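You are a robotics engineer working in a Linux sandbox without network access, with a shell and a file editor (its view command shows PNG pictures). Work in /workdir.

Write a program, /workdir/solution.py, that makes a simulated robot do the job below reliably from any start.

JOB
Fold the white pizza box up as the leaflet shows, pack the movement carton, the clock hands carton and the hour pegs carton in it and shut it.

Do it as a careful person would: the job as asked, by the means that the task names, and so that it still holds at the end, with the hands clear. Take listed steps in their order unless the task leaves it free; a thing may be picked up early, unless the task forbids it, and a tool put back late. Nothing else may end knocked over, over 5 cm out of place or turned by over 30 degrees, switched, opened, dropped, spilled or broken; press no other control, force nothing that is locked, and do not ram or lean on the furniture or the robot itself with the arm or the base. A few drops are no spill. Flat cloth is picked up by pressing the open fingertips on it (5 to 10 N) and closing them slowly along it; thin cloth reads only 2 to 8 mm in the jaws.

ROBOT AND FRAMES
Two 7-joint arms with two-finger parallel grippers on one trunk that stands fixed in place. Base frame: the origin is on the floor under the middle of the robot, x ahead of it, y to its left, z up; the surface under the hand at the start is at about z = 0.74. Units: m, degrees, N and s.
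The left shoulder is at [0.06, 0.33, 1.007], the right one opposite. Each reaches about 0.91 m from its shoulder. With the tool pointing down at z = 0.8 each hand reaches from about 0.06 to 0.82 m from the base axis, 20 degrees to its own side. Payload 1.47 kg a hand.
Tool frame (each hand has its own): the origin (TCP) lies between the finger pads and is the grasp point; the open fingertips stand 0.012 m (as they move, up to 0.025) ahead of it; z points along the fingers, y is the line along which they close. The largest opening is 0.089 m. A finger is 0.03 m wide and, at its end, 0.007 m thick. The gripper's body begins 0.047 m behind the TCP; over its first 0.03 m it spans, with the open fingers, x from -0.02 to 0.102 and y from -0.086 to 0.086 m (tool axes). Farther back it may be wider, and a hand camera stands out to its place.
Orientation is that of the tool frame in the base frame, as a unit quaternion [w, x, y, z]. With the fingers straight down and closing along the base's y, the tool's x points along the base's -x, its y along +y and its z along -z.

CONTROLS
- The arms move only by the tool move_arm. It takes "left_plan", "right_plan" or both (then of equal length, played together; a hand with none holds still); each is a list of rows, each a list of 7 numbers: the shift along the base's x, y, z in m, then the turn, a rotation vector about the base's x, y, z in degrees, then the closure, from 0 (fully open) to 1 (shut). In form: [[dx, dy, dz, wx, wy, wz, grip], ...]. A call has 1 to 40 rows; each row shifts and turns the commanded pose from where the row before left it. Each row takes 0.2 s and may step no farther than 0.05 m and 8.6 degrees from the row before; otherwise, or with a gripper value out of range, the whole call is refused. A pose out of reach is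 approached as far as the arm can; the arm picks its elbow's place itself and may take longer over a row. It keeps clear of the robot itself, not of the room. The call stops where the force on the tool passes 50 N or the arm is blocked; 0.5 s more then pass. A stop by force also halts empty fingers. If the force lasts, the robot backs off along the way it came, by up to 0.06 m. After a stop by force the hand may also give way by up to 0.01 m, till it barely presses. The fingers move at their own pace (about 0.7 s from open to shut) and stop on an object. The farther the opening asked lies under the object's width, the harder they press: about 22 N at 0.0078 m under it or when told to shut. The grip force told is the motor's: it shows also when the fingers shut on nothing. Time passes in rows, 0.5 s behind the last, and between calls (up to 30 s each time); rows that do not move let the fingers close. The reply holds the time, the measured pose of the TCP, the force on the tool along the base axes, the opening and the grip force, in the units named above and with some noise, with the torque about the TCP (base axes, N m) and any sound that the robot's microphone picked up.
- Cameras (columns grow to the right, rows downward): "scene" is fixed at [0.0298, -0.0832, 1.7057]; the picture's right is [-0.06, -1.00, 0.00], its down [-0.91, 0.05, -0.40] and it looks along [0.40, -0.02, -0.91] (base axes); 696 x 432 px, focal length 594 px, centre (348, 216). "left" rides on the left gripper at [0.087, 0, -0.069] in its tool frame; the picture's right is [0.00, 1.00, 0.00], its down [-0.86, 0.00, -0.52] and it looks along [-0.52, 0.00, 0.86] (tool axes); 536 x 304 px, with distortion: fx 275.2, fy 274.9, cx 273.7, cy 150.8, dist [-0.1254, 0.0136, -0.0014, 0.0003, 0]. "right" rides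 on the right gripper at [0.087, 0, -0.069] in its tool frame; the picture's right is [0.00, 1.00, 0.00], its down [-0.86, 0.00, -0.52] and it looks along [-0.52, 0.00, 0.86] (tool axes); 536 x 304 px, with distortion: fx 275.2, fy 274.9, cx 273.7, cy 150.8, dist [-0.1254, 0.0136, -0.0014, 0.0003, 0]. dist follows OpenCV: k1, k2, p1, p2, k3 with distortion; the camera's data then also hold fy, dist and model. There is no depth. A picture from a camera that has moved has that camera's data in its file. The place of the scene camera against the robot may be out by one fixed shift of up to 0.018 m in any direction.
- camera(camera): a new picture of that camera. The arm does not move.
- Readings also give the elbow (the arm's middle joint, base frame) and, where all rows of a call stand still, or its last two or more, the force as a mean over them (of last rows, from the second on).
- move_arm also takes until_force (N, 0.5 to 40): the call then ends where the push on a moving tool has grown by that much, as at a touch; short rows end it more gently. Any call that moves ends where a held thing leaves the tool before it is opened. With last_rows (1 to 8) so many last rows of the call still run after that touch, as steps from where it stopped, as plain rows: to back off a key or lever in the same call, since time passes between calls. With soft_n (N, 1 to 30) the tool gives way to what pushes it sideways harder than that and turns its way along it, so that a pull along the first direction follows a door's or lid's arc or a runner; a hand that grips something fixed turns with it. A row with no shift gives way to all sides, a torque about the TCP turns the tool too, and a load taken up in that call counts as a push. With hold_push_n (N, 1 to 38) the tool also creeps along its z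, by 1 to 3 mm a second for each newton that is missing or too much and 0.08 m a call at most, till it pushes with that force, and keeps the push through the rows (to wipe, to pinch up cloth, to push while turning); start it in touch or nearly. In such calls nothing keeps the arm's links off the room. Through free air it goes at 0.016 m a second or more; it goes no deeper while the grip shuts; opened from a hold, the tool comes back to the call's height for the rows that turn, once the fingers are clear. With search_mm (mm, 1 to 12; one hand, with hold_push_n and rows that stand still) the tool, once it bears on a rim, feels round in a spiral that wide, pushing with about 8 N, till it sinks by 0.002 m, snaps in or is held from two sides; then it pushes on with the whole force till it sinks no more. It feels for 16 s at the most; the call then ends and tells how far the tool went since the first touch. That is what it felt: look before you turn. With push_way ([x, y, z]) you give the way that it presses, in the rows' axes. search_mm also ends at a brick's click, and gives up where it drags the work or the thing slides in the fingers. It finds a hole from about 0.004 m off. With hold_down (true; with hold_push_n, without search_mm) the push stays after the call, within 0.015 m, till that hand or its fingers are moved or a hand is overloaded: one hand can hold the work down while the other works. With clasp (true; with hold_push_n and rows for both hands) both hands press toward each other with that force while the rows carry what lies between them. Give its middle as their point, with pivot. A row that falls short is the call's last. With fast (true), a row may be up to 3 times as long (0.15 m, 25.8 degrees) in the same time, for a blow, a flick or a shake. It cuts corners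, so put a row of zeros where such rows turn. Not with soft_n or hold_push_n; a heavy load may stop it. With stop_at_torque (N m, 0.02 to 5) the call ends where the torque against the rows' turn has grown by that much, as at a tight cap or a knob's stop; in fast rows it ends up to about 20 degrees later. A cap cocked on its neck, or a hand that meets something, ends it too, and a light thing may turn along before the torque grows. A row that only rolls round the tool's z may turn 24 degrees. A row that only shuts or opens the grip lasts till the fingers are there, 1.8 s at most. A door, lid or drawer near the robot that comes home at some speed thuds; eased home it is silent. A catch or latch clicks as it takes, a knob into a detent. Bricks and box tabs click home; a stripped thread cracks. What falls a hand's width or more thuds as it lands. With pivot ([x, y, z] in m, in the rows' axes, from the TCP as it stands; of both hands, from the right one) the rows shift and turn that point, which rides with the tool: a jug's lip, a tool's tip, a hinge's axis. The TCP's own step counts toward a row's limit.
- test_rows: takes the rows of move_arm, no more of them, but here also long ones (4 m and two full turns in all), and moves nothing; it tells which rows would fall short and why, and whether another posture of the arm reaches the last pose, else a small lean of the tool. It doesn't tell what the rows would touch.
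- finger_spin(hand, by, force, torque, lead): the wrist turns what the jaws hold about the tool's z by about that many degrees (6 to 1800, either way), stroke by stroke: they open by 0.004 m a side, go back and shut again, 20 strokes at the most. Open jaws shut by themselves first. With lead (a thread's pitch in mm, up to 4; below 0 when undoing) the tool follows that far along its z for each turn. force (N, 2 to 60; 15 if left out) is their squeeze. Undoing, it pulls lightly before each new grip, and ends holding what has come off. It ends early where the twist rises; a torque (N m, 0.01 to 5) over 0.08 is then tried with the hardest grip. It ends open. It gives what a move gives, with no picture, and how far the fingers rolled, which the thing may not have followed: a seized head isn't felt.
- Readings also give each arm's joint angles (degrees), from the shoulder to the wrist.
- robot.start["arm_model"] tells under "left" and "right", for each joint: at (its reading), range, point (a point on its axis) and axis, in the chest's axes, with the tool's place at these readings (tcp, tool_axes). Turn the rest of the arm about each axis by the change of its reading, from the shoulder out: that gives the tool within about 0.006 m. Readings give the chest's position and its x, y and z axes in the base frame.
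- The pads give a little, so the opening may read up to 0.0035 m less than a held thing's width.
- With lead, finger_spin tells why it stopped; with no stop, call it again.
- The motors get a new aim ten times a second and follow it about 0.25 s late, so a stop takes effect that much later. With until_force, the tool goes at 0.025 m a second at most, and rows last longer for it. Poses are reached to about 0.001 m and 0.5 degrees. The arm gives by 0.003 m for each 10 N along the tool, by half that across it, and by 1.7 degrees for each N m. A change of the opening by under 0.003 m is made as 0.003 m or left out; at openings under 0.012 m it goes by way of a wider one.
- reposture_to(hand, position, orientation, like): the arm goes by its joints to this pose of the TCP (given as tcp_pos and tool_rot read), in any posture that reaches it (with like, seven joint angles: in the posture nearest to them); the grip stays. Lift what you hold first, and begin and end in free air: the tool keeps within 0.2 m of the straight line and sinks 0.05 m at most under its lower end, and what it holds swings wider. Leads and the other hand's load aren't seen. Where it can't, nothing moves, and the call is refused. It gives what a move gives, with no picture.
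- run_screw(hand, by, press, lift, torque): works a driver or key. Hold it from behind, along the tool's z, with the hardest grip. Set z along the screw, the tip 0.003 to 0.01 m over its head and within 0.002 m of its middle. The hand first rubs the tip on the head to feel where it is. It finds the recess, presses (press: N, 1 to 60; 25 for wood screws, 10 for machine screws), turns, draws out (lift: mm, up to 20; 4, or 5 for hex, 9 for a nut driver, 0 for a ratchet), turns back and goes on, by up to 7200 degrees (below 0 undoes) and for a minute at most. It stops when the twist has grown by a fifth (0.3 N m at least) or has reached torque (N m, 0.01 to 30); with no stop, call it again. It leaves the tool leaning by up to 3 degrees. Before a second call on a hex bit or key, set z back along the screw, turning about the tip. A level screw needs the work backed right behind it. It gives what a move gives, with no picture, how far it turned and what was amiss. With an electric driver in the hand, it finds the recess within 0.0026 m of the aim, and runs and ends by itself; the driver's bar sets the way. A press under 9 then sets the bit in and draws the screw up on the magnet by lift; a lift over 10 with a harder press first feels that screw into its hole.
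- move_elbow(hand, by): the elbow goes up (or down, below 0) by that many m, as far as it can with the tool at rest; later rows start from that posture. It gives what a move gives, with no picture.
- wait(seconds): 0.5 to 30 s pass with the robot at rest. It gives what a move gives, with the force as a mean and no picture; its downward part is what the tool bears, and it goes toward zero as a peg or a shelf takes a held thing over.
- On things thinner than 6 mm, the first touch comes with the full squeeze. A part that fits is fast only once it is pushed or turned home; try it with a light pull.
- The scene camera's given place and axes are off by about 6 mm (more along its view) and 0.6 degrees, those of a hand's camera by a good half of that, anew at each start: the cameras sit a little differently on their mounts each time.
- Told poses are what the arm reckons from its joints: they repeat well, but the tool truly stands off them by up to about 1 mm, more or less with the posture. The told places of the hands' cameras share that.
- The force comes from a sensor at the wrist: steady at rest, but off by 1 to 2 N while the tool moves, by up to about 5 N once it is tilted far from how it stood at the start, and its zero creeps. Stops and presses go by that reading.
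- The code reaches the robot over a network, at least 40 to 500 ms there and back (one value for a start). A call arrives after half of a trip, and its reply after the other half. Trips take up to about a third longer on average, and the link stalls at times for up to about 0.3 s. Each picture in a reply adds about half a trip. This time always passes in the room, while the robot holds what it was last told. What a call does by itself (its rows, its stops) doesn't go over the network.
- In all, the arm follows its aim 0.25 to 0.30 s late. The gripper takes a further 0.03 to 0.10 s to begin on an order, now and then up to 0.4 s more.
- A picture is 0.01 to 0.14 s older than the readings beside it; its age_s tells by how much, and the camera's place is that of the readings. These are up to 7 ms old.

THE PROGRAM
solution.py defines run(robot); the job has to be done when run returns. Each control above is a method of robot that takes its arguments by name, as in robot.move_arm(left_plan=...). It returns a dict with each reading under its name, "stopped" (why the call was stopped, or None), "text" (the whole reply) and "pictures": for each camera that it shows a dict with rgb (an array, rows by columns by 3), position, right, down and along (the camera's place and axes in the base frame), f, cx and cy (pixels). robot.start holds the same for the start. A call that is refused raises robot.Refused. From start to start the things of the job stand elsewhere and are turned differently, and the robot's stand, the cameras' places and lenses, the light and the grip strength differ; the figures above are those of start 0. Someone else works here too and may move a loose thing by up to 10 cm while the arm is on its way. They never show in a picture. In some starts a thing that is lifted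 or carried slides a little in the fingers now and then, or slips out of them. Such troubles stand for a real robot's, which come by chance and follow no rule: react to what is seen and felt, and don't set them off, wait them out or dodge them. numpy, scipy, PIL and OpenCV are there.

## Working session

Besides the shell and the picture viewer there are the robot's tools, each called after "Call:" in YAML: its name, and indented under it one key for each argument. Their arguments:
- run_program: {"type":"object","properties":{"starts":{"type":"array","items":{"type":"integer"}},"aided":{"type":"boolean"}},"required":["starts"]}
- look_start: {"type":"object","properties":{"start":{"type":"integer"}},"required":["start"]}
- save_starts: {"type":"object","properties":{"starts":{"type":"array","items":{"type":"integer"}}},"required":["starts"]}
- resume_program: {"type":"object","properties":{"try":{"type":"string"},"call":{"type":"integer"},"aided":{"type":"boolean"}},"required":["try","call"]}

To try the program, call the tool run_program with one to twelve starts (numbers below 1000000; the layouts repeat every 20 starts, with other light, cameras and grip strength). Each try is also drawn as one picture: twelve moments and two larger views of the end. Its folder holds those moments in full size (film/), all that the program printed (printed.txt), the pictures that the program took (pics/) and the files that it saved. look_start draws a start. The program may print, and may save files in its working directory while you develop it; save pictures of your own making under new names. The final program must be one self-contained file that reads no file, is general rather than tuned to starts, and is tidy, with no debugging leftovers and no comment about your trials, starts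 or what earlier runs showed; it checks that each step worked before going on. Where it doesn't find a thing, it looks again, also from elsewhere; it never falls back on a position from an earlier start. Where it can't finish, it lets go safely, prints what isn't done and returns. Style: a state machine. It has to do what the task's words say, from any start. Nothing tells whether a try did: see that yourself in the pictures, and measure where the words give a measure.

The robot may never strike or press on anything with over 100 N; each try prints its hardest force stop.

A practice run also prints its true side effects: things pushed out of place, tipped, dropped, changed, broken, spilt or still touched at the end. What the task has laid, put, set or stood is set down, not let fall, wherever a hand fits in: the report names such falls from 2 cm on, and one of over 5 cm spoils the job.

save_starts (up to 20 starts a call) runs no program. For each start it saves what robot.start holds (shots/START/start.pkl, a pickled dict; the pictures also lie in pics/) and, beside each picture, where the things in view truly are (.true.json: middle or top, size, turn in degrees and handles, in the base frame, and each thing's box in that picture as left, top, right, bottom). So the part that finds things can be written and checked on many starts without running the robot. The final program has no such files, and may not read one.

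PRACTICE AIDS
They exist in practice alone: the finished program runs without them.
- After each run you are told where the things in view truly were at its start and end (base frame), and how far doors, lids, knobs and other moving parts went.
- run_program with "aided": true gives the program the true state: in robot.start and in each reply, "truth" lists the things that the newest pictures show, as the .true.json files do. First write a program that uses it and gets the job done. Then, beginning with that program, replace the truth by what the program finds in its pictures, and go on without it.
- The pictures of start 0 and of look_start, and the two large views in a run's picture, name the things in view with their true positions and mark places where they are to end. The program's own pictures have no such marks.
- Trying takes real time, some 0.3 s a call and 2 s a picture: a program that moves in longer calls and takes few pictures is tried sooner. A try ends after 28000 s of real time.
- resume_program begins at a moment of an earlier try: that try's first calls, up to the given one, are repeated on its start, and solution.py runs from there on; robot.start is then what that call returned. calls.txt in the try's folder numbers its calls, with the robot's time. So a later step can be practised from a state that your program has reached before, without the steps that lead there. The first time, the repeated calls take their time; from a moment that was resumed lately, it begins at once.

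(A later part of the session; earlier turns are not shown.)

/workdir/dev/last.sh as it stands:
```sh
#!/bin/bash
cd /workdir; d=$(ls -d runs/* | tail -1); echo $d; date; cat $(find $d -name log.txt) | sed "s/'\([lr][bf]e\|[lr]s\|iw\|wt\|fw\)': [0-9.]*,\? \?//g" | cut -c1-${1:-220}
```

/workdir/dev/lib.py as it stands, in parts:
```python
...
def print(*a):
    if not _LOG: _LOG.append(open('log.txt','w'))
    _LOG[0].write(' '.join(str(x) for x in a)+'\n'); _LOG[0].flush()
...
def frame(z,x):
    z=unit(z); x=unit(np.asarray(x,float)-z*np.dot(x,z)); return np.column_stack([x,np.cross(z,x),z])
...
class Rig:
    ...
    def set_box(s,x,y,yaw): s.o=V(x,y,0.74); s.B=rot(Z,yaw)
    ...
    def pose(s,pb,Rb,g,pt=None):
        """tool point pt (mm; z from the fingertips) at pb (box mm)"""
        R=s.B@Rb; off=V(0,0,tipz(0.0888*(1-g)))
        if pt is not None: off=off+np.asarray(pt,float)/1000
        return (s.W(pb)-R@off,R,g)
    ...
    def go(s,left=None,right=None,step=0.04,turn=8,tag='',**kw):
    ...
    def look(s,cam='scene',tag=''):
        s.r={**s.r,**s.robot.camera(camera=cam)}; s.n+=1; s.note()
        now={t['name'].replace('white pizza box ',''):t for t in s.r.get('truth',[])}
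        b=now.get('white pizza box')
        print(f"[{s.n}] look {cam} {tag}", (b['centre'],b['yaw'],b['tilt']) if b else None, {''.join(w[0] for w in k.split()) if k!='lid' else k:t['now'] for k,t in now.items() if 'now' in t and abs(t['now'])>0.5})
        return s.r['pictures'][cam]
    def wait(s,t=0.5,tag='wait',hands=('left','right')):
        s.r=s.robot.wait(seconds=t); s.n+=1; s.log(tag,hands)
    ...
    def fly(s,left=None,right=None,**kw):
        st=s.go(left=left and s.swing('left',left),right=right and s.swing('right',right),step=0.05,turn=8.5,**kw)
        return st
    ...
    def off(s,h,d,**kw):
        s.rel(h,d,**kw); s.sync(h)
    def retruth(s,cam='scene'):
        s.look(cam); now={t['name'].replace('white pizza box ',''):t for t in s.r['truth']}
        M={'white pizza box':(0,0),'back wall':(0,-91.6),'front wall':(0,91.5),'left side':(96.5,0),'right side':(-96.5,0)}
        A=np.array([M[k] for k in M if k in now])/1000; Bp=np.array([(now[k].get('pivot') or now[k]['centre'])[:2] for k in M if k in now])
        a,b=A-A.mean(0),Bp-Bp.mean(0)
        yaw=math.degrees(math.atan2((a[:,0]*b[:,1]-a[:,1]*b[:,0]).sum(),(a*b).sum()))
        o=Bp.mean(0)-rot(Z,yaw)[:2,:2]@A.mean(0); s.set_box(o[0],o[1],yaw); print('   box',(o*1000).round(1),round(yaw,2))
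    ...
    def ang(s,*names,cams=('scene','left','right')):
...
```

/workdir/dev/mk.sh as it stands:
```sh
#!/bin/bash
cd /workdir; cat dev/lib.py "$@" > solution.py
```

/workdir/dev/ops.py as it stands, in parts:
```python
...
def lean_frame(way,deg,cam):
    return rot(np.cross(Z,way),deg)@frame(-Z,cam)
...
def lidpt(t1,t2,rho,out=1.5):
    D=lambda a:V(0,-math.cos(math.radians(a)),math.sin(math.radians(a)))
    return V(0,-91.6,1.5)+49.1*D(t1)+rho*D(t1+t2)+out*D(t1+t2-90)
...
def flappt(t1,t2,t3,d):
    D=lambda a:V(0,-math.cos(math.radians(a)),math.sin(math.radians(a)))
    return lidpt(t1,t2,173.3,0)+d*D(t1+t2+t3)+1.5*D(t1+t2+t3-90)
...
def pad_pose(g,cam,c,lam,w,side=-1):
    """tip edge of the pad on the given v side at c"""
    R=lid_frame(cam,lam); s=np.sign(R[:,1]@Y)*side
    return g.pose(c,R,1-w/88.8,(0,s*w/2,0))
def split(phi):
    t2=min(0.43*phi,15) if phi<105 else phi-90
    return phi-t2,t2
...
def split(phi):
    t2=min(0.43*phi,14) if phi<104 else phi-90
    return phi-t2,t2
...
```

```bash
cd /workdir; dev/last.sh | tail -n +5
```

```text
[3] 489.1  | l tip[   1.  -167.7  215.9] err[ 1.   0.8 -0.5] rot0.3 F[-0.2  0.7 -0.6] w80.4
[4] 490.3  | l tip[   0.2 -193.1  156.5] err[ 0.3 -0.1  0.3] rot0.4 F[-0.1  0.5 -0.7] w80.4
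[5] 496.0 pull | l tip[  0.8  39.  134. ] err[ 0.7 -7.2 15.6] rot5.4 F[-10.1   2.8  31.5] w91.6
   angles {'lf': 49.0, 'lid': 58.1, 'rlw': 95.0, 'llw': 94.1, 'bw': 70.6, }
[7] look scene  ([0.379, -0.02, 0.741], 179.0, 0) {'lf': 49.0, 'lid': 58.1, 'rlw': 95.0, 'llw': 94.1, 'bw': 70.6, }
   box [378.8 -20.4] -1.37
[8] 498.6  | r tip[  -0.6 -162.4   36.5] err[-0.6  2.3 -0.2] rot0.4 F[0.4 0.4 0.5] w79.5
[9] 500.5  | r tip[   0.3 -127.1    4.7] err[ 0.3 -2.5 -0.1] rot0.2 F[ 0.4  0.  -0.1] w79.5
[10] 502.0 stop | r tip[   0.4 -114.6    3.6] err[ 0.4 -6.  -0.4] rot0.7 F[ -1.8 -15.1   3.3] w80.1
[11] 504.2 span | l tip[ -1.3  49.2 114.1] err[-1.2  3.   0.3] rot4.5 F[-1.6  0.8  3.2] w79.2
   angles {'bw': 90.5, 'lf': -51.3, 'lid': 63.4, 'rlw': 94.5, 'llw': 91.8, }
[13] 506.1 bend (left) | l tip[-0.3 48.2 96.1] err[  0.6   2.4 -16.2] rot12.6 F[-0.9  2.6  1.8] w79.2 STOP stopped in row 4 (left hand): the held thing left the tool; the commanded pose is now the measured one
[14] 507.2 bend | l tip[ 0.  48.5 85.9] err[0.1 3.9 3.1] rot2.2 F[-0.8  4.8  2.3] w79.5
   angles {'bw': 85.7, 'lf': -43.3, 'lid': 77.7, 'rlw': 94.1, 'llw': 91.8, }
[16] 508.7 bend | l tip[ 0.3 39.6 73.7] err[0.2 2.3 0.3] rot0.3 F[-0.5  4.8  2.2] w79.2
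   angles {'bw': 86.7, 'lf': -64.2, 'lid': 85.0, 'rlw': 93.7, 'llw': 91.8, }
[18] 510.3 down | l tip[ 0.1 42.  63.1] err[0.  1.5 0.8] rot0.5 F[-0.5  3.8  1.2] w79.2
   angles {'bw': 87.0, 'lf': -64.6, 'lid': 87.9, 'rlw': 93.6, 'llw': 91.8, }
[20] look left  ([0.379, -0.023, 0.741], 179.0, 0) {'bw': 87.0, 'lf': -64.6, 'lid': 87.9, 'rlw': 93.6, 'llw': 91.8, }
[21] 511.9 let go | l tip[ 0.  55.  64.2] err[-0.   0.8 -0.7] rot0.2 F[-0.7  2.7  0.7] w78.7
[22] 513.6  | l tip[ -0.4  54.3 114.4] err[-0.5  0.6  0.2] rot0.0 F[-0.4  0.3 -0.3] w78.4
   angles {'bw': 83.1, 'lf': -17.4, 'lid': 65.0, 'rlw': 93.6, 'llw': 91.8, }
[24] 515.3  | l tip[  0.7  53.2 121.2] err[ 0.7 -1.5  1.9] rot0.7 F[-0.5 -0.   3.2] w19.3
[25] 516.7  | l tip[ 0.9 59.5 84.3] err[1.1 4.2 0. ] rot0.7 F[-1.2  6.4  4.4] w14.3
[26] 518.2 press | l tip[ 0.8 63.4 70.6] err[0.9 3.4 1.3] rot0.2 F[0.  7.2 5.4] w14.3
[27] 519.2 press | l tip[ 1.2 66.1 62.3] err[1.1 5.7 0.9] rot0.8 F[ 0.5 11.1  4.7] w11.2
[28] 520.2 press | l tip[ 0.8 69.5 55.1] err[ 0.8  9.1 -0.7] rot0.9 F[ 0.7 18.   5.3] w3.1
[29] 521.1 press | l tip[ 1.4 69.9 51.9] err[ 1.4 10.   0.1] rot0.2 F[-0.7 19.   4.8] w3.1
   angles {'lf': -89.9, 'bw': 87.3, 'lid': 92.8, 'rlw': 93.3, 'llw': 91.7, }
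[31] 524.8 wait | l tip[ 1.3 69.7 52.1] err[ 0.7  9.3 -0.2] rot0.3 F[-0.1 18.4  4.9] w3.1
[32] 526.4  | l tip[ -0.3  58.5 152.7] err[-1.  -1.3  0.4] rot1.5 F[-0.7  0.1 -0.5] w2.8
[33] 527.4  | r tip[   0.3 -148.7   63.4] err[-0.7 -0.5  0.3] rot0.6 F[ 0.2  0.2 -0.1] w79.5
   angles {'lf': -58.6, 'bw': 82.5, 'lid': 63.0, 'rlw': 93.3, 'llw': 91.7, }
[35] 548.1 wait | l tip[ -0.4  58.4 153.1] err[-0.1 -0.1  0.4] rot0.1 F[-0.6 -0.2 -0.4] w2.8
   angles {'lf': -58.5, 'bw': 82.5, 'lid': 62.9, 'rlw': 93.3, 'llw': 91.7, }
[37] look left  ([0.379, -0.019, 0.749], 178.0, 5) {'lf': -58.5, 'bw': 82.5, 'lid': 62.9, 'rlw': 93.3, 'llw': 91.7, }
```

```bash
cd /workdir; cat >> dev/ops.py <<'EOF'
def edge_pose(g,t1,t2,lam,over):
    R=lean_frame(-Y,lam,-Y)
    c=lidpt(t1,t2,174.8)+R[:,2]*over if t1+t2<90-lam else lidpt(t1,t2,174.8-over)
    return g.pose(c,R,1,(-15,0,0))
def lid_push2(g,h):
    P=lambda phi: edge_pose(g,*split(phi),float(np.interp(phi,(40,90),(42,30))),float(np.interp(phi,(20,70,127),(16,20,25))))
    g.fly(**{h:edge_pose(g,*split(14),42,-25)}); g.go(**{h:P(14)},step=0.02)
    g.go(**{h:[P(f) for f in np.linspace(14,127,24)[1:]]},tag='push'); g.ang('lid','back wall')
EOF
cat > dev/e1.py <<'EOF'
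def main(robot):
    g=Rig(robot); g.set_box(0.3762,-0.0600,-1.21); h='left'; cam=X; N=('lid','back wall','lid flap')
    g.off('right',(0,-25,15)); lid_push2(g,'right')
    g.off('left',(0,22,68),step=0.02); g.fly(left=g.pose((0,200,200),lean_frame(Y,15,X),0.4)); g.retruth()
    g.go(right=[edge_pose(g,90,t,32,174.8-(90/math.sin(math.radians(t)))) for t in np.linspace(37,68,12)[1:]],tag='down',step=0.01); g.ang(*N); g.retruth()
    w=50
    F=lambda t2,t3,d=24,up=0,lam=-15,w=50: pad_pose(g,cam,flappt(90,t2,t3,d)+Z*up,lam,w,1)
    g.go(left=F(68,53,up=25)); g.go(left=F(68,58),step=0.006,tag='on flap'); g.ang(*N)
    R=lean_frame(-Y,12,-Y); S=lambda v,z: g.pose((0,v,z),R,0.1,(-15,0,0))
    g.off('right',(0,-20,20),step=0.01,tag='off'); g.ang(*N)
    g.go(right=S(-135,80)); g.go(right=S(-118,8)); g.go(right=S(-94,7),step=0.005,tag='stop'); g.retruth()
EOF
dev/mk.sh dev/ops.py dev/e1.py; sed -n '329,332p' runs/057_start0/calls.txt
```

```text
329 462.5 s camera
330 465.7 s move_arm
331 465.8 s camera
332 470.9 s move_arm
```

Call:
resume_program:
  try: "057_start0"
  call: 331
  aided: true

```text
start 0: the program ran to its end; ended at 470 s after 2 calls; force stops 1, the hardest at 68 N; side effects: set box is still touched; set box flap is still touched; picture: runs/060_start0/film.png
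truly, at the start (base frame, m): white pizza box middle [0.423, -0.136, 0.741], turned -174.0 degrees; movement carton middle [0.559, 0.179, 0.763], turned 100.0 degrees; white pizza box inside top [0.423, -0.138, 0.743], turned -174.0 degrees; clock hands carton middle [0.475, 0.163, 0.76], turned 100.0 degrees; hour pegs carton middle [0.401, 0.15, 0.761], turned 100.0 degrees; box folding leaflet middle [0.672, -0.198, 0.873], turned -84.0 degrees; white pizza box left side middle [0.543, -0.123, 0.741], turned to 0.0 degrees (shut 90.0, open 0.0); white pizza box left back ear middle [0.556, -0.238, 0.741], turned to 0.0 degrees (shut 90.0, open 0.0); white pizza box back wall middle [0.436, -0.252, 0.741], turned to -0.0 degrees (shut 90.0, open 0.0); white pizza box left front ear middle [0.53, -0.006, 0.741], turned to -0.0 degrees (shut 90.0, open 0.0); order goods board middle [0.48, 0.164, 0.746], turned 100.0 degrees; white pizza box front wall middle [0.41, -0.021, 0.741], turned to -0.0 degrees (shut 90.0, open 0.0); white pizza box left lid wing middle [0.559, -0.353, 0.741], turned to 0.0 degrees (shut 90.0, open 0.0); white pizza box wall top middle [0.407, 0.007, 0.741], turned to -0.0 degrees (shut 90.0, open 0.0); white pizza box lid middle [0.449, -0.362, 0.741], turned to 0.0 degrees (shut 90.0, open 0.0); white pizza box right side middle [0.303, -0.15, 0.741], turned to 0.0 degrees (shut 90.0, open 0.0)
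truly, at the end (base frame, m): white pizza box middle [0.38, -0.061, 0.756], turned 174.0 degrees; movement carton middle [0.559, 0.179, 0.763], turned 100.0 degrees; white pizza box inside top [0.38, -0.063, 0.757], turned 174.0 degrees; clock hands carton middle [0.475, 0.163, 0.76], turned 100.0 degrees; white pizza box lid flap middle [0.352, -0.384, 0.807], turned to 43.0 degrees (shut 90.0, open 0.0); white pizza box inner wall middle [0.393, 0.022, 0.78], turned to 88.2 degrees (shut 90.0, open 0.0); white pizza box front wall middle [0.394, 0.029, 0.78], turned to 89.4 degrees (shut 90.0, open 0.0); white pizza box wall top middle [0.397, 0.026, 0.804], turned to 91.0 degrees (shut 90.0, open 0.0); white pizza box right side middle [0.289, -0.051, 0.795], turned to 89.7 degrees (shut 90.0, open 0.0); white pizza box lid middle [0.358, -0.286, 0.779], turned to -3.6 degrees (shut 90.0, open 0.0); white pizza box left side middle [0.479, -0.072, 0.766], turned to 89.7 degrees (shut 90.0, open 0.0); white pizza box left lid wing middle [0.45, -0.296, 0.784], turned to 94.1 degrees (shut 90.0, open 0.0); white pizza box right back ear middle [0.306, -0.142, 0.79], turned to 89.1 degrees (shut 90.0, open 0.0); white pizza box right lid wing middle [0.272, -0.277, 0.811], turned to 95.1 degrees (shut 90.0, open 0.0); white pizza box left back ear middle [0.442, -0.158, 0.77], turned to 88.5 degrees (shut 90.0, open 0.0); white pizza box back wall middle [0.368, -0.177, 0.761], turned to 12.0 degrees (shut 90.0, open 0.0)
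truly, parts that move: white pizza box left side turns from 90 (shut) to 0 (open) degrees: 0 at the start, 0 to 89.7 on the way, 89.7 at the end; white pizza box left back ear turns from 90 (shut) to 0 (open) degrees: 0 at the start, 0 to 89.2 on the way, 88.5 at the end; white pizza box back wall turns from 90 (shut) to 0 (open) degrees: -0 at the start, -0 to 84.5 on the way, 12 at the end; white pizza box left front ear turns from 90 (shut) to 0 (open) degrees: -0 at the start, -0 to -0 on the way, -0 at the end; white pizza box front wall turns from 90 (shut) to 0 (open) degrees: -0 at the start, -0 to 89.4 on the way, 89.4 at the end; white pizza box left lid wing turns from 90 (shut) to 0 (open) degrees: 0 at the start, 0 to 94.2 on the way, 94.1 at the end; white pizza box wall top turns from 90 (shut) to 0 (open) degrees: -0 at the start, -0 to 91 on the way, 91 at the end; white pizza box lid turns from 90 (shut) to 0 (open) degrees: 0 at the start, -3.6 to 12.7 on the way, -3.6 at the end
```

```bash
cd /workdir; dev/last.sh | tail -n +3
```

```text
[1] 466.7  | r tip[  -0.4 -317.1   97.1] err[-0.2  0.1  0.8] rot0.2 F[-0.   0.6 -0.7] w60.8
[2] 469.5  | r tip[  -4.  -325.1   65.2] err[-2.4 13.8  8.2] rot33.7 F[-5.4 -3.2  0.1] w36.1 STOP stopped in row 12 (left hand): the force on the tool passed its limit at 68 N (the readings are from after the stop); the 
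STOPPED stopped in row 12 (left hand): the force on the tool passed its limit at 68 N (the readings are from after the stop); the commanded pose is now the measured one
```

```bash
cd /workdir; python3 - <<'EOF'
s=open('dev/e1.py').read()
s=s.replace("g.off('right',(0,-25,15)); lid_push2","g.off('right',(0,-25,-15)); g.off('right',(0,-30,70)); g.off('right',(0,-70,10)); g.fly(right=g.pose((0,-400,130),lean_frame(-Y,42,-Y),1)); lid_push2")
open('dev/e1.py','w').write(s)
EOF
dev/mk.sh dev/ops.py dev/e1.py; python3 - <<'EOF'
import sys; sys.path.insert(0,'/workdir')
exec(open('/workdir/dev/lib.py').read()); exec(open('/workdir/dev/ops.py').read())
import builtins
for n,v in (('fold29',lidpt(29,-1,173.3)),('flap tip',flappt(29,-1,53,40)),('outer finger',flappt(*split(14),58,22))): builtins.print(n,v)
EOF
```

```text
fold29 [   0.  -288.3  105.3]
flap tip [   0.  -295.3  145.9]
outer finger [   0.  -316.6   70.7]
```

```bash
cd /workdir; python3 - <<'EOF'
s=open('dev/e1.py').read()
s=s.replace("g.off('right',(0,-25,-15)); g.off('right',(0,-30,70)); g.off('right',(0,-70,10)); g.fly(right=g.pose((0,-400,130),lean_frame(-Y,42,-Y),1)); lid_push2",
"""g.go(right=[pad_pose(g,X,flappt(*split(f),58,22),5,60) for f in np.linspace(100,40,8)[1:]],tag='back'); g.off('right',(0,0,60)); g.ang(*N)
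    g.off('right',(0,-130,0)); g.fly(right=g.pose((0,-380,170),lean_frame(-Y,42,-Y),1)); lid_push2""")
open('dev/e1.py','w').write(s)
s=open('dev/ops.py').read()
s=s.replace("g.fly(**{h:edge_pose(g,*split(14),42,-25)}); g.go(**{h:P(14)},step=0.02)\n    g.go(**{h:[P(f) for f in np.linspace(14,127,24)[1:]]}","g.fly(**{h:edge_pose(g,*split(24),42,-25)}); g.go(**{h:P(24)},step=0.02)\n    g.go(**{h:[P(f) for f in np.linspace(24,127,22)[1:]]}")
open('dev/ops.py','w').write(s)
EOF
dev/mk.sh dev/ops.py dev/e1.py
```

```text
(no output)
```

Call:
resume_program:
  try: "057_start0"
  call: 329
  aided: true

```text
start 0: the program ran to its end; ended at 497 s after 24 calls; force stops 0; side effects: set box flap is still touched; picture: runs/061_start0/film.png
truly, at the start (base frame, m): white pizza box middle [0.423, -0.136, 0.741], turned -174.0 degrees; movement carton middle [0.559, 0.179, 0.763], turned 100.0 degrees; white pizza box inside top [0.423, -0.138, 0.743], turned -174.0 degrees; clock hands carton middle [0.475, 0.163, 0.76], turned 100.0 degrees; hour pegs carton middle [0.401, 0.15, 0.761], turned 100.0 degrees; box folding leaflet middle [0.672, -0.198, 0.873], turned -84.0 degrees; white pizza box left side middle [0.543, -0.123, 0.741], turned to 0.0 degrees (shut 90.0, open 0.0); white pizza box left back ear middle [0.556, -0.238, 0.741], turned to 0.0 degrees (shut 90.0, open 0.0); white pizza box back wall middle [0.436, -0.252, 0.741], turned to -0.0 degrees (shut 90.0, open 0.0); white pizza box left front ear middle [0.53, -0.006, 0.741], turned to -0.0 degrees (shut 90.0, open 0.0); order goods board middle [0.48, 0.164, 0.746], turned 100.0 degrees; white pizza box front wall middle [0.41, -0.021, 0.741], turned to -0.0 degrees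 (shut 90.0, open 0.0); white pizza box left lid wing middle [0.559, -0.353, 0.741], turned to 0.0 degrees (shut 90.0, open 0.0); white pizza box wall top middle [0.407, 0.007, 0.741], turned to -0.0 degrees (shut 90.0, open 0.0); white pizza box lid middle [0.449, -0.362, 0.741], turned to 0.0 degrees (shut 90.0, open 0.0); white pizza box right side middle [0.303, -0.15, 0.741], turned to 0.0 degrees (shut 90.0, open 0.0)
truly, at the end (base frame, m): white pizza box middle [0.377, -0.049, 0.741], turned 179.0 degrees; hour pegs carton middle [0.401, 0.15, 0.761], turned 100.0 degrees; white pizza box back wall middle [0.375, -0.141, 0.766], turned to 89.4 degrees (shut 90.0, open 0.0); white pizza box lid flap middle [0.379, 0.037, 0.843], turned to 53.1 degrees (shut 90.0, open 0.0); white pizza box right back ear middle [0.306, -0.136, 0.766], turned to 89.6 degrees (shut 90.0, open 0.0); white pizza box left back ear middle [0.444, -0.14, 0.766], turned to 89.6 degrees (shut 90.0, open 0.0); white pizza box wall top middle [0.379, 0.039, 0.79], turned to 90.9 degrees (shut 90.0, open 0.0); white pizza box lid middle [0.377, -0.061, 0.822], turned to 69.2 degrees (shut 90.0, open 0.0); white pizza box inner wall middle [0.379, 0.035, 0.766], turned to 88.2 degrees (shut 90.0, open 0.0); white pizza box front wall middle [0.379, 0.042, 0.766], turned to 89.4 degrees (shut 90.0, open 0.0); white pizza box right lid wing middle [0.287, -0.049, 0.805], turned to 95.0 degrees (shut 90.0, open 0.0); white pizza box left lid wing middle [0.468, -0.053, 0.805], turned to 94.1 degrees (shut 90.0, open 0.0); white pizza box right side middle [0.28, -0.047, 0.766], turned to 89.7 degrees (shut 90.0, open 0.0); order goods board middle [0.48, 0.164, 0.746], turned 100.0 degrees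; box folding leaflet middle [0.672, -0.198, 0.873], turned -84.0 degrees; green cloth middle [0.482, 0.429, 0.757], its own corners [[0.441, 0.544, 0.741], [0.47, 0.453, 0.74], [0.598, 0.333, 0.741], [0.417, 0.393, 0.741]], 25% lying open
truly, parts that move: white pizza box left side turns from 90 (shut) to 0 (open) degrees: 0 at the start, 0 to 89.7 on the way, 89.7 at the end; white pizza box left back ear turns from 90 (shut) to 0 (open) degrees: 0 at the start, 0 to 90 on the way, 89.6 at the end; white pizza box back wall turns from 90 (shut) to 0 (open) degrees: -0 at the start, -0 to 90.5 on the way, 89.4 at the end; white pizza box left front ear turns from 90 (shut) to 0 (open) degrees: -0 at the start, -0 to -0 on the way, -0 at the end; white pizza box front wall turns from 90 (shut) to 0 (open) degrees: -0 at the start, -0 to 89.4 on the way, 89.4 at the end; white pizza box left lid wing turns from 90 (shut) to 0 (open) degrees: 0 at the start, 0 to 94.2 on the way, 94.1 at the end; white pizza box wall top turns from 90 (shut) to 0 (open) degrees: -0 at the start, -0 to 91 on the way, 90.9 at the end; white pizza box lid turns from 90 (shut) to 0 (open) degrees: 0 at the start, -0.3 to 71.6 on the way, 69.2 at the end
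```

```bash
cd /workdir; dev/last.sh | tail -n +3 | sed "s/'[lr]lw': [0-9.]*,\? \?//g"
```

```text
[1] 465.2 back | r tip[  -0.3 -236.8  159. ] err[-0.4  0.3 -0.2] rot0.1 F[ 0.6 -0.7  0.9] w60.8
[2] 466.4  | r tip[  -0.1 -236.8  218.9] err[ 0.2 -0.1 -0.1] rot0.2 F[ 0.5  0.1 -0.4] w60.5
   angles {'lf': 53.2, 'bw': 34.3, }
[4] 468.8  | r tip[  -0.6 -366.3  218.8] err[-0.5  0.6 -0.1] rot0.2 F[ 0.1  0.3 -0.4] w60.5
[5] 472.0  | r tip[   0.6 -379.7  169.8] err[ 0.6  0.3 -0.2] rot0.1 F[-0.   0.3 -1.1] w0.0
[6] 474.1  | r tip[  -0.2 -328.5   90.8] err[-0.2 -1.  -0.6] rot0.2 F[-0.3  0.2 -0.6] w0.0
[7] 475.3  | r tip[  -0.4 -300.    60.8] err[-0.4 -0.1  0.1] rot0.0 F[ 0.1  0.8 -0.5] w0.0
[8] 480.2 push | r tip[  0.1 -15.3 164.4] err[0.1 0.2 0.7] rot0.5 F[ 0.2 -0.6  0.3] w0.0
   angles {'lf': 53.1, 'lid': 36.9, 'bw': 90.5, }
[10] 481.7  | l tip[-24.7  76.5  68.9] err[-0.7  0.5  0.5] rot0.4 F[-0.3  0.4 -0.8] w0.0
[11] 484.7  | l tip[  0.3 200.6 200.6] err[0.2 0.5 0.5] rot0.1 F[-0.2  0.5 -0.5] w54.0
[12] look scene  ([0.376, -0.051, 0.741], 179.0, 0) {'lf': 53.1, 'lid': 33.2, 'bw': 90.5, }
   box [376.3 -50.9] -1.26
[13] 488.1 down | r tip[  0.4 -15.6  79.7] err[ 0.5 -0.6 -0.6] rot0.6 F[-1.  -0.1  1.1] w0.0
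   angles {'lid': 71.5, 'bw': 90.5, 'lf': 53.1, }
[15] look scene  ([0.376, -0.049, 0.741], 179.0, 0) {'lid': 71.4, 'bw': 90.5, 'lf': 53.1, }
   box [376.3 -48.9] -1.26
[16] 489.8  | l tip[  0.1  66.7 135.8] err[ 0.2  0.3 -0.1] rot0.4 F[-0.6  0.7 -0.6] w49.6
[17] 491.4 on flap | l tip[  0.6  64.4 109.2] err[ 0.6 -0.7  0.1] rot0.3 F[-0.3  0.7 -0.4] w50.1
   angles {'lid': 70.9, 'lf': 53.1, 'bw': 90.5, }
[19] 492.8 off | r tip[  0.9 -37.8  99.3] err[ 0.4 -0.2 -0.4] rot0.2 F[-0.1  0.5 -1.2] w0.0
   angles {'lf': 53.1, 'lid': 69.2, 'bw': 89.7, }
[21] 494.3  | r tip[  -0.2 -149.4   77.7] err[-0.2  0.2  0.7] rot0.5 F[ 0.1  0.2 -0.2] w80.1
[22] 495.3  | r tip[  -0.3 -131.8    4.8] err[-0.3  0.9 -0.1] rot0.3 F[0.3 0.2 0. ] w80.1
[23] 496.9 stop | r tip[   0.3 -109.2    3.5] err[ 0.3 -0.6 -0.5] rot0.3 F[ 0.3 -0.2  0.2] w80.1
[24] look scene  ([0.377, -0.049, 0.741], 179.0, 0) {'bw': 89.4, 'lf': 53.1, 'lid': 69.2, }
   box [377.  -49.4] -1.38
```

```bash
cd /workdir; cat >> dev/ops.py <<'EOF'
def tuck_pose(g,cam,t2,t3,d=24,w=56):
    b=flappt(90,t2,t3,d); A=np.array([lidpt(90,t2,r) for r in np.linspace(60,170,221)])
    e=b-A[np.argmin(abs(np.linalg.norm(A-b,axis=1)-w))]
    return pad_pose(g,cam,b,min(-12,math.degrees(math.atan2(e[2],e[1]))),w,1)
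EOF
cat > dev/e1.py <<'EOF'
def main(robot):
    g=Rig(robot); g.set_box(0.377,-0.0494,-1.38); h='left'; cam=X; N=('lid','back wall','lid flap')
    T=lambda t2,t3,d=24: tuck_pose(g,cam,t2,t3,d)
    g.go(left=[T(a,b) for a,b in np.linspace((68,56),(73,85),7)],tag='bend'); g.ang(*N)
    g.go(left=[T(a,b) for a,b in np.linspace((73,85),(75,105),5)[1:]],tag='bend'); g.ang(*N)
    g.go(left=[T(a,b) for a,b in np.linspace((75,105),(80,101),5)[1:]],tag='down'); g.ang(*N); g.look('left')
    g.off(h,(0,14,2),step=0.004,tag='let go'); g.ang(*N); g.off(h,(0,0,60),step=0.01); g.ang(*N)
    g.wait(5,hands=[h]); g.ang(*N); g.look('left')
EOF
dev/mk.sh dev/ops.py dev/e1.py
```

```text
(no output)
```

Call:
resume_program:
  try: "061_start0"
  call: 353
  aided: true

```text
start 0: the program ran to its end; ended at 513 s after 15 calls; force stops 0; side effects: set box lid is still touched; picture: runs/062_start0/film.png
truly, at the start (base frame, m): white pizza box middle [0.423, -0.136, 0.741], turned -174.0 degrees; movement carton middle [0.559, 0.179, 0.763], turned 100.0 degrees; white pizza box inside top [0.423, -0.138, 0.743], turned -174.0 degrees; clock hands carton middle [0.475, 0.163, 0.76], turned 100.0 degrees; hour pegs carton middle [0.401, 0.15, 0.761], turned 100.0 degrees; box folding leaflet middle [0.672, -0.198, 0.873], turned -84.0 degrees; white pizza box left side middle [0.543, -0.123, 0.741], turned to 0.0 degrees (shut 90.0, open 0.0); white pizza box left back ear middle [0.556, -0.238, 0.741], turned to 0.0 degrees (shut 90.0, open 0.0); white pizza box back wall middle [0.436, -0.252, 0.741], turned to -0.0 degrees (shut 90.0, open 0.0); white pizza box left front ear middle [0.53, -0.006, 0.741], turned to -0.0 degrees (shut 90.0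, open 0.0); order goods board middle [0.48, 0.164, 0.746], turned 100.0 degrees; white pizza box front wall middle [0.41, -0.021, 0.741], turned to -0.0 degrees (shut 90.0, open 0.0); white pizza box left lid wing middle [0.559, -0.353, 0.741], turned to 0.0 degrees (shut 90.0, open 0.0); white pizza box wall top middle [0.407, 0.007, 0.741], turned to -0.0 degrees (shut 90.0, open 0.0); white pizza box lid middle [0.449, -0.362, 0.741], turned to 0.0 degrees (shut 90.0, open 0.0); white pizza box right side middle [0.303, -0.15, 0.741], turned to 0.0 degrees (shut 90.0, open 0.0)
truly, at the end (base frame, m): white pizza box middle [0.377, -0.047, 0.741], turned 178.0 degrees; clock hands carton middle [0.475, 0.163, 0.76], turned 100.0 degrees; hour pegs carton middle [0.401, 0.15, 0.761], turned 100.0 degrees; white pizza box lid flap middle [0.379, 0.022, 0.872], turned to 53.5 degrees (shut 90.0, open 0.0); white pizza box back wall middle [0.374, -0.142, 0.766], turned to 83.4 degrees (shut 90.0, open 0.0); white pizza box left back ear middle [0.443, -0.138, 0.766], turned to 89.2 degrees (shut 90.0, open 0.0); white pizza box wall top middle [0.379, 0.041, 0.79], turned to 91.0 degrees (shut 90.0, open 0.0); white pizza box lid middle [0.376, -0.07, 0.835], turned to 65.6 degrees (shut 90.0, open 0.0); white pizza box inner wall middle [0.379, 0.037, 0.766], turned to 88.2 degrees (shut 90.0, open 0.0); white pizza box front wall middle [0.379, 0.045, 0.766], turned to 89.4 degrees (shut 90.0, open 0.0); white pizza box left front ear middle [0.447, 0.039, 0.766], turned to 89.6 degrees (shut 90.0, open 0.0); white pizza box right lid wing middle [0.286, -0.055, 0.82], turned to 94.5 degrees (shut 90.0, open 0.0); white pizza box left lid wing middle [0.467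, -0.06, 0.82], turned to 93.6 degrees (shut 90.0, open 0.0); white pizza box left side middle [0.473, -0.05, 0.766], turned to 89.7 degrees (shut 90.0, open 0.0); white pizza box right side middle [0.28, -0.045, 0.766], turned to 89.7 degrees (shut 90.0, open 0.0); order goods board middle [0.48, 0.164, 0.746], turned 100.0 degrees
truly, parts that move: white pizza box left side turns from 90 (shut) to 0 (open) degrees: 0 at the start, 0 to 89.7 on the way, 89.7 at the end; white pizza box left back ear turns from 90 (shut) to 0 (open) degrees: 0 at the start, 0 to 90 on the way, 89.2 at the end; white pizza box back wall turns from 90 (shut) to 0 (open) degrees: -0 at the start, -0 to 90.5 on the way, 83.4 at the end; white pizza box left front ear turns from 90 (shut) to 0 (open) degrees: -0 at the start, -0 to 89.6 on the way, 89.6 at the end; white pizza box front wall turns from 90 (shut) to 0 (open) degrees: -0 at the start, -0 to 89.7 on the way, 89.4 at the end; white pizza box left lid wing turns from 90 (shut) to 0 (open) degrees: 0 at the start, 0 to 94.2 on the way, 93.6 at the end; white pizza box wall top turns from 90 (shut) to 0 (open) degrees: -0 at the start, -0 to 91 on the way, 91 at the end; white pizza box lid turns from 90 (shut) to 0 (open) degrees: 0 at the start, -0.3 to 80.3 on the way, 65.6 at the end
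```

```bash
cd /workdir; dev/last.sh | tail -n +3 | sed "s/'[lr]lw': [0-9.]*,\? \?//g"
```

```text
[1] 499.1 bend | l tip[ 0.4 57.4 85.2] err[ 0.4  0.2 -0.2] rot0.3 F[-0.5  2.4  0.4] w56.3
   angles {'bw': 85.7, 'lf': 72.0, 'lid': 77.0, }
[3] 500.7 bend | l tip[-0.2 51.7 77.3] err[-0.2  1.8 -0.1] rot0.2 F[-0.1  4.1  0.8] w56.8
   angles {'bw': 86.0, 'lf': 84.0, 'lid': 79.5, }
[5] 502.2 down | l tip[ 0.5 52.9 71.5] err[ 0.4 -0.4  5.9] rot1.0 F[-3.9  3.7 13.4] w59.6
   angles {'bw': 86.1, 'lf': 86.0, 'lid': 80.3, }
[7] look left  ([0.377, -0.051, 0.741], 179.0, 0) {'bw': 86.1, 'lf': 86.0, 'lid': 80.3, }
[8] 504.0 let go | l tip[ 2.  64.2 71.5] err[ 1.4 -2.5  3.8] rot0.5 F[ 0.1 -2.5  6.3] w58.0
   angles {'lf': 87.5, 'bw': 87.6, 'lid': 78.7, }
[10] 505.4  (left) | l tip[ 0.  68.4 95. ] err[-1.   2.2 27.2] rot0.8 F[-0.   1.  -0.3] w56.0 STOP stopped in row 3 (left hand): the held thing left the tool; the commanded pose is now the measured one
[11] 506.6  | l tip[ -0.1  68.7 125.6] err[-1.1  2.5 -2.2] rot0.8 F[-0.4  0.6 -0.1] w56.0
   angles {'lf': 53.5, 'bw': 83.4, 'lid': 65.5, }
[13] 512.3 wait | l tip[ -0.1  68.6 125.4] err[ 0.  -0.1 -0.2] rot0.0 F[-0.3  0.4 -0.2] w56.0
   angles {'lf': 53.5, 'bw': 83.4, 'lid': 65.6, }
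[15] look left  ([0.377, -0.047, 0.741], 178.0, 0) {'lf': 53.5, 'bw': 83.4, 'lid': 65.6, }
```

```bash
cd /workdir; cat > dev/sheet.py <<'EOF'
import sys,glob,cv2,numpy as np
# sheet.py out cols scale files...
out,cols,sc=sys.argv[1],int(sys.argv[2]),float(sys.argv[3]); fs=sys.argv[4:]
im=[]
for f in fs:
    crop=None
    if ':' in f: f,c=f.split(':'); crop=list(map(int,c.split(',')))
    a=cv2.imread(f)
    if crop: a=a[crop[1]:crop[3],crop[0]:crop[2]]
    a=cv2.resize(a,None,fx=sc,fy=sc,interpolation=cv2.INTER_CUBIC if sc>1 else cv2.INTER_AREA); cv2.putText(a,f.split('/')[-1][:-4],(3,12),0,0.4,(0,255,255),1); im.append(a)
H=max(a.shape[0] for a in im); W=max(a.shape[1] for a in im); rows=(len(im)+cols-1)//cols
S=np.zeros((rows*H,cols*W,3),np.uint8)
for i,a in enumerate(im): S[i//cols*H:i//cols*H+a.shape[0],i%cols*W:i%cols*W+a.shape[1]]=a
cv2.imwrite(out,S)
EOF
ls runs/062_start0/pics | grep png; python3 dev/sheet.py v/a.png 2 1 runs/062_start0/pics/*_left.png runs/062_start0/pics/359_scene.png:100,100,600,400 runs/062_start0/pics/362_scene.png:100,100,600,400
```

```text
418_scene.png
420_scene.png
422_scene.png
424_scene.png
425_left.png
427_scene.png
430_scene.png
432_scene.png
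433_left.png[ WARN:0@0.017] global loadsave.cpp:275 findDecoder imread_('runs/062_start0/pics/359_scene.png'): can't open/read file: check file path/integrity
Traceback (most recent call last):
  File "/workdir/dev/sheet.py", line 9, in <module>
    if crop: a=a[crop[1]:crop[3],crop[0]:crop[2]]
               ~^^^^^^^^^^^^^^^^^^^^^^^^^^^^^^^^^
TypeError: 'NoneType' object is not subscriptable
```

View /workdir/v/a.png

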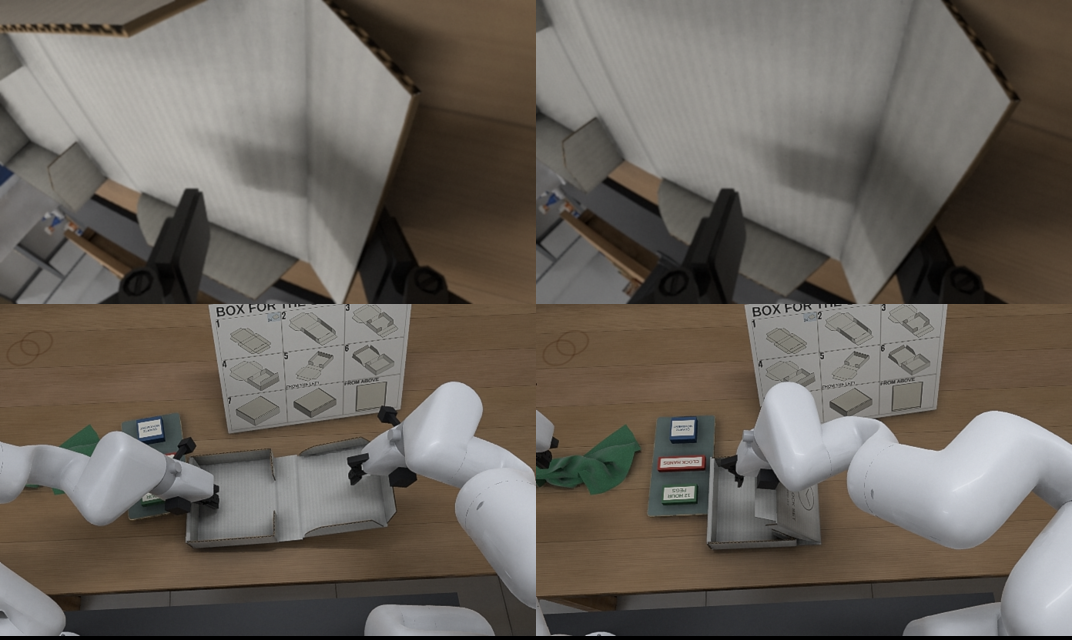

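```bash
cd /workdir; cat > dev/e1.py <<'EOF'
def main(robot):
    g=Rig(robot); g.set_box(0.377,-0.0494,-1.38); h='left'; cam=X; N=('lid','back wall','lid flap')
    T=lambda t2,t3,d=24: tuck_pose(g,cam,t2,t3,d)
    g.go(left=[T(a,b) for a,b in np.linspace((68,56),(73,100),9)],tag='bend'); g.ang(*N)
    g.go(left=[T(a,b) for a,b in np.linspace((73,100),(75,120),5)[1:]],tag='bend'); g.ang(*N)
    g.go(left=[T(a,b) for a,b in np.linspace((75,120),(80,118),5)[1:]],tag='down'); g.ang(*N); g.look('left')
    g.off(h,(0,16,3),step=0.004,tag='let go'); g.ang(*N); g.off(h,(0,0,60),step=0.01); g.ang(*N)
    g.wait(5,hands=[h]); g.ang(*N); g.look('left')
    R=frame(-Z,cam); g.go(left=g.pose((0,55,150),R,1)); g.go(left=g.pose((0,55,88),R,1))
    for z in (76,68,60,55,52): g.go(left=g.pose((0,60,z),R,1),step=0.004,tag='press')
    g.ang(*N); g.wait(3,hands=[h]); g.off(h,(0,0,100),step=0.02); g.off('right',(0,-40,60)); g.ang(*N)
    g.wait(20,hands=[h]); g.ang(*N); g.look('left')
EOF
dev/mk.sh dev/ops.py dev/e1.py
```

```text
(no output)
```

Call:
resume_program:
  try: "061_start0"
  call: 353
  aided: true

```text
start 0: the program ran to its end; ended at 548 s after 30 calls; force stops 0; side effects: none; picture: runs/063_start0/film.png
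truly, at the start (base frame, m): white pizza box middle [0.423, -0.136, 0.741], turned -174.0 degrees; movement carton middle [0.559, 0.179, 0.763], turned 100.0 degrees; white pizza box inside top [0.423, -0.138, 0.743], turned -174.0 degrees; clock hands carton middle [0.475, 0.163, 0.76], turned 100.0 degrees; hour pegs carton middle [0.401, 0.15, 0.761], turned 100.0 degrees; box folding leaflet middle [0.672, -0.198, 0.873], turned -84.0 degrees; white pizza box left side middle [0.543, -0.123, 0.741], turned to 0.0 degrees (shut 90.0, open 0.0); white pizza box left back ear middle [0.556, -0.238, 0.741], turned to 0.0 degrees (shut 90.0, open 0.0); white pizza box back wall middle [0.436, -0.252, 0.741], turned to -0.0 degrees (shut 90.0, open 0.0); white pizza box left front ear middle [0.53, -0.006, 0.741], turned to -0.0 degrees (shut 90.0, open 0.0); order goods board middle [0.48, 0.164, 0.746], turned 100.0 degrees; white pizza box front wall middle [0.41, -0.021, 0.741], turned to -0.0 degrees (shut 90.0, open 0.0); white pizza box left lid wing middle [0.559, -0.353, 0.741], turned to 0.0 degrees (shut 90.0, open 0.0); white pizza box wall top middle [0.407, 0.007, 0.741], turned to -0.0 degrees (shut 90.0, open 0.0); white pizza box lid middle [0.449, -0.362, 0.741], turned to 0.0 degrees (shut 90.0, open 0.0); white pizza box right side middle [0.303, -0.15, 0.741], turned to 0.0 degrees (shut 90.0, open 0.0)
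truly, at the end (base frame, m): white pizza box middle [0.377, -0.05, 0.741], turned 179.0 degrees; movement carton middle [0.559, 0.179, 0.763], turned 100.0 degrees; clock hands carton middle [0.475, 0.163, 0.76], turned 100.0 degrees; hour pegs carton middle [0.401, 0.15, 0.761], turned 100.0 degrees; white pizza box back wall middle [0.375, -0.143, 0.766], turned to 87.4 degrees (shut 90.0, open 0.0); white pizza box left back ear middle [0.444, -0.14, 0.766], turned to 89.4 degrees (shut 90.0, open 0.0); white pizza box wall top middle [0.379, 0.039, 0.79], turned to 90.9 degrees (shut 90.0, open 0.0); white pizza box lid middle [0.377, -0.057, 0.79], turned to 92.6 degrees (shut 90.0, open 0.0); white pizza box lid flap middle [0.379, 0.03, 0.77], turned to 87.0 degrees (shut 90.0, open 0.0); white pizza box inner wall middle [0.379, 0.035, 0.766], turned to 88.2 degrees (shut 90.0, open 0.0); white pizza box front wall middle [0.379, 0.042, 0.766], turned to 89.4 degrees (shut 90.0, open 0.0); white pizza box left front ear middle [0.446, 0.037, 0.766], turned to 89.6 degrees (shut 90.0, open 0.0); white pizza box right lid wing middle [0.286, -0.052, 0.771], turned to 93.9 degrees (shut 90.0, open 0.0); white pizza box left lid wing middle [0.468, -0.056, 0.771], turned to 93.0 degrees (shut 90.0, open 0.0); white pizza box right side middle [0.281, -0.048, 0.766], turned to 89.7 degrees (shut 90.0, open 0.0); white pizza box left side middle [0.474, -0.052, 0.766], turned to 89.7 degrees (shut 90.0, open 0.0)
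truly, parts that move: white pizza box left side turns from 90 (shut) to 0 (open) degrees: 0 at the start, 0 to 89.7 on the way, 89.7 at the end; white pizza box left back ear turns from 90 (shut) to 0 (open) degrees: 0 at the start, 0 to 89.6 on the way, 89.4 at the end; white pizza box back wall turns from 90 (shut) to 0 (open) degrees: -0 at the start, -0 to 89.4 on the way, 87.4 at the end; white pizza box left front ear turns from 90 (shut) to 0 (open) degrees: -0 at the start, -0 to 89.6 on the way, 89.6 at the end; white pizza box front wall turns from 90 (shut) to 0 (open) degrees: -0 at the start, -0 to 89.4 on the way, 89.4 at the end; white pizza box left lid wing turns from 90 (shut) to 0 (open) degrees: 0 at the start, 0 to 94.1 on the way, 93 at the end; white pizza box wall top turns from 90 (shut) to 0 (open) degrees: -0 at the start, -0 to 90.9 on the way, 90.9 at the end; white pizza box lid turns from 90 (shut) to 0 (open) degrees: 0 at the start, 0 to 92.6 on the way, 92.6 at the end
```

```bash
cd /workdir; dev/last.sh | tail -n +3 | sed "s/'[lr]lw': [0-9.]*,\? \?//g"; ls runs/063_start0/pics | grep png | tr '\n' ' '
```

```text
[1] 499.5 bend | l tip[-0.2 51.9 83.5] err[-0.2  0.7  0. ] rot0.2 F[-0.3  3.1  0.5] w56.3
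   angles {'bw': 85.7, 'lf': 83.3, 'lid': 77.0, }
[3] 501.1 bend | l tip[ 0.9 44.9 78.3] err[0.9 1.3 0.4] rot0.3 F[-0.7  4.5  1.9] w57.1
   angles {'bw': 86.4, 'lf': 91.3, 'lid': 82.4, }
[5] 502.6 down | l tip[ 0.3 48.5 64.5] err[ 0.2  2.3 -0.3] rot0.4 F[-1.5  5.9  2.2] w58.0
   angles {'bw': 86.7, 'lf': 91.9, 'lid': 84.9, }
[7] look left  ([0.377, -0.052, 0.743], 179.0, 1) {'bw': 86.7, 'lf': 91.9, 'lid': 84.9, }
[8] 504.1 let go (left) | l tip[-0.1 59.3 66.4] err[-0.6 13.3  2.3] rot0.1 F[-0.2  0.8 -0.7] w56.0 STOP stopped in row 4 (left hand): the held thing left the tool; the commanded pose is now the measured one
[9] 504.9 let go | l tip[-0.2 62.3 67.2] err[-0.8  0.3  0.1] rot0.1 F[-0.5  0.5 -0.5] w56.0
   angles {'bw': 86.7, 'lf': 91.0, 'lid': 84.8, }
[11] 506.9  | l tip[ -0.2  63.1 127. ] err[ 0.1  0.8 -0.2] rot0.0 F[-0.3  0.6 -0.5] w56.0
   angles {'bw': 86.7, 'lf': 91.0, 'lid': 84.8, }
[13] 512.5 wait | l tip[ -0.2  63.2 126.8] err[-0.   0.1 -0.2] rot0.0 F[-0.4  0.7 -0.2] w56.0
   angles {'bw': 86.7, 'lf': 91.0, 'lid': 84.8, }
[15] look left  ([0.377, -0.05, 0.741], 179.0, 0) {'bw': 86.7, 'lf': 91.0, 'lid': 84.8, }
[16] 514.4  | l tip[  0.6  54.4 150. ] err[ 0.6 -0.5  0. ] rot0.4 F[-0.5  0.7 -0.3] w0.0
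[17] 515.5  | l tip[-0.7 55.  88.1] err[-0.7 -0.1  0.1] rot0.3 F[-0.5  0.5 -0.2] w0.0
[18] 517.0 press | l tip[-0.1 60.  76.2] err[-0.1 -0.1  0.2] rot0.3 F[-0.6  0.4 -0.1] w0.0
[19] 518.2 press | l tip[ 0.4 60.1 68.6] err[0.3 0.2 0.6] rot0.5 F[-0.6  1.1  1.9] w0.0
[20] 519.2 press | l tip[-1.  60.3 60. ] err[-0.8  0.2  0. ] rot0.5 F[-0.8  0.6  1.2] w0.0
[21] 520.3 press | l tip[ 0.9 59.6 55.1] err[ 0.9 -0.3  0.1] rot0.3 F[-0.2  0.8  0.8] w0.0
[22] 521.1 press | l tip[-0.5 59.7 52. ] err[-0.5 -0.2  0. ] rot0.3 F[-0.3  0.5  0.4] w0.0
   angles {'bw': 87.4, 'lf': 87.0, 'lid': 92.6, }
[24] 524.8 wait | l tip[-0.3 59.7 52.1] err[0.2 0.  0.1] rot0.0 F[-0.3  0.4  0.2] w0.0
[25] 526.4  | l tip[ -0.1  60.2 152. ] err[0.5 0.3 0. ] rot0.7 F[-0.4  0.7 -0.1] w0.0
[26] 527.5  | r tip[  -0.3 -148.7   64. ] err[-0.2 -0.   0.3] rot0.2 F[ 0.1  0.5 -0.5] w80.1
   angles {'bw': 87.4, 'lid': 92.6, 'lf': 87.0, }
[28] 548.1 wait | l tip[ -0.2  60.1 151.8] err[-0.1 -0.1 -0.2] rot0.0 F[-0.4  0.4 -0.3] w0.0
   angles {'bw': 87.4, 'lid': 92.6, 'lf': 87.0, }
[30] look left  ([0.377, -0.05, 0.741], 179.0, 0) {'bw': 87.4, 'lid': 92.6, 'lf': 87.0, }
419_scene.png 421_scene.png 423_scene.png 425_scene.png 426_left.png 429_scene.png 431_scene.png 433_scene.png 434_left.png 442_scene.png 446_scene.png 448_scene.png 449_left.png 
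```

```bash
cd /workdir; P=runs/063_start0/pics; python3 dev/sheet.py v/a.png 2 1 $P/426_left.png $P/434_left.png $P/449_left.png $P/448_scene.png:100,100,636,404
```

```text
(no output)
```

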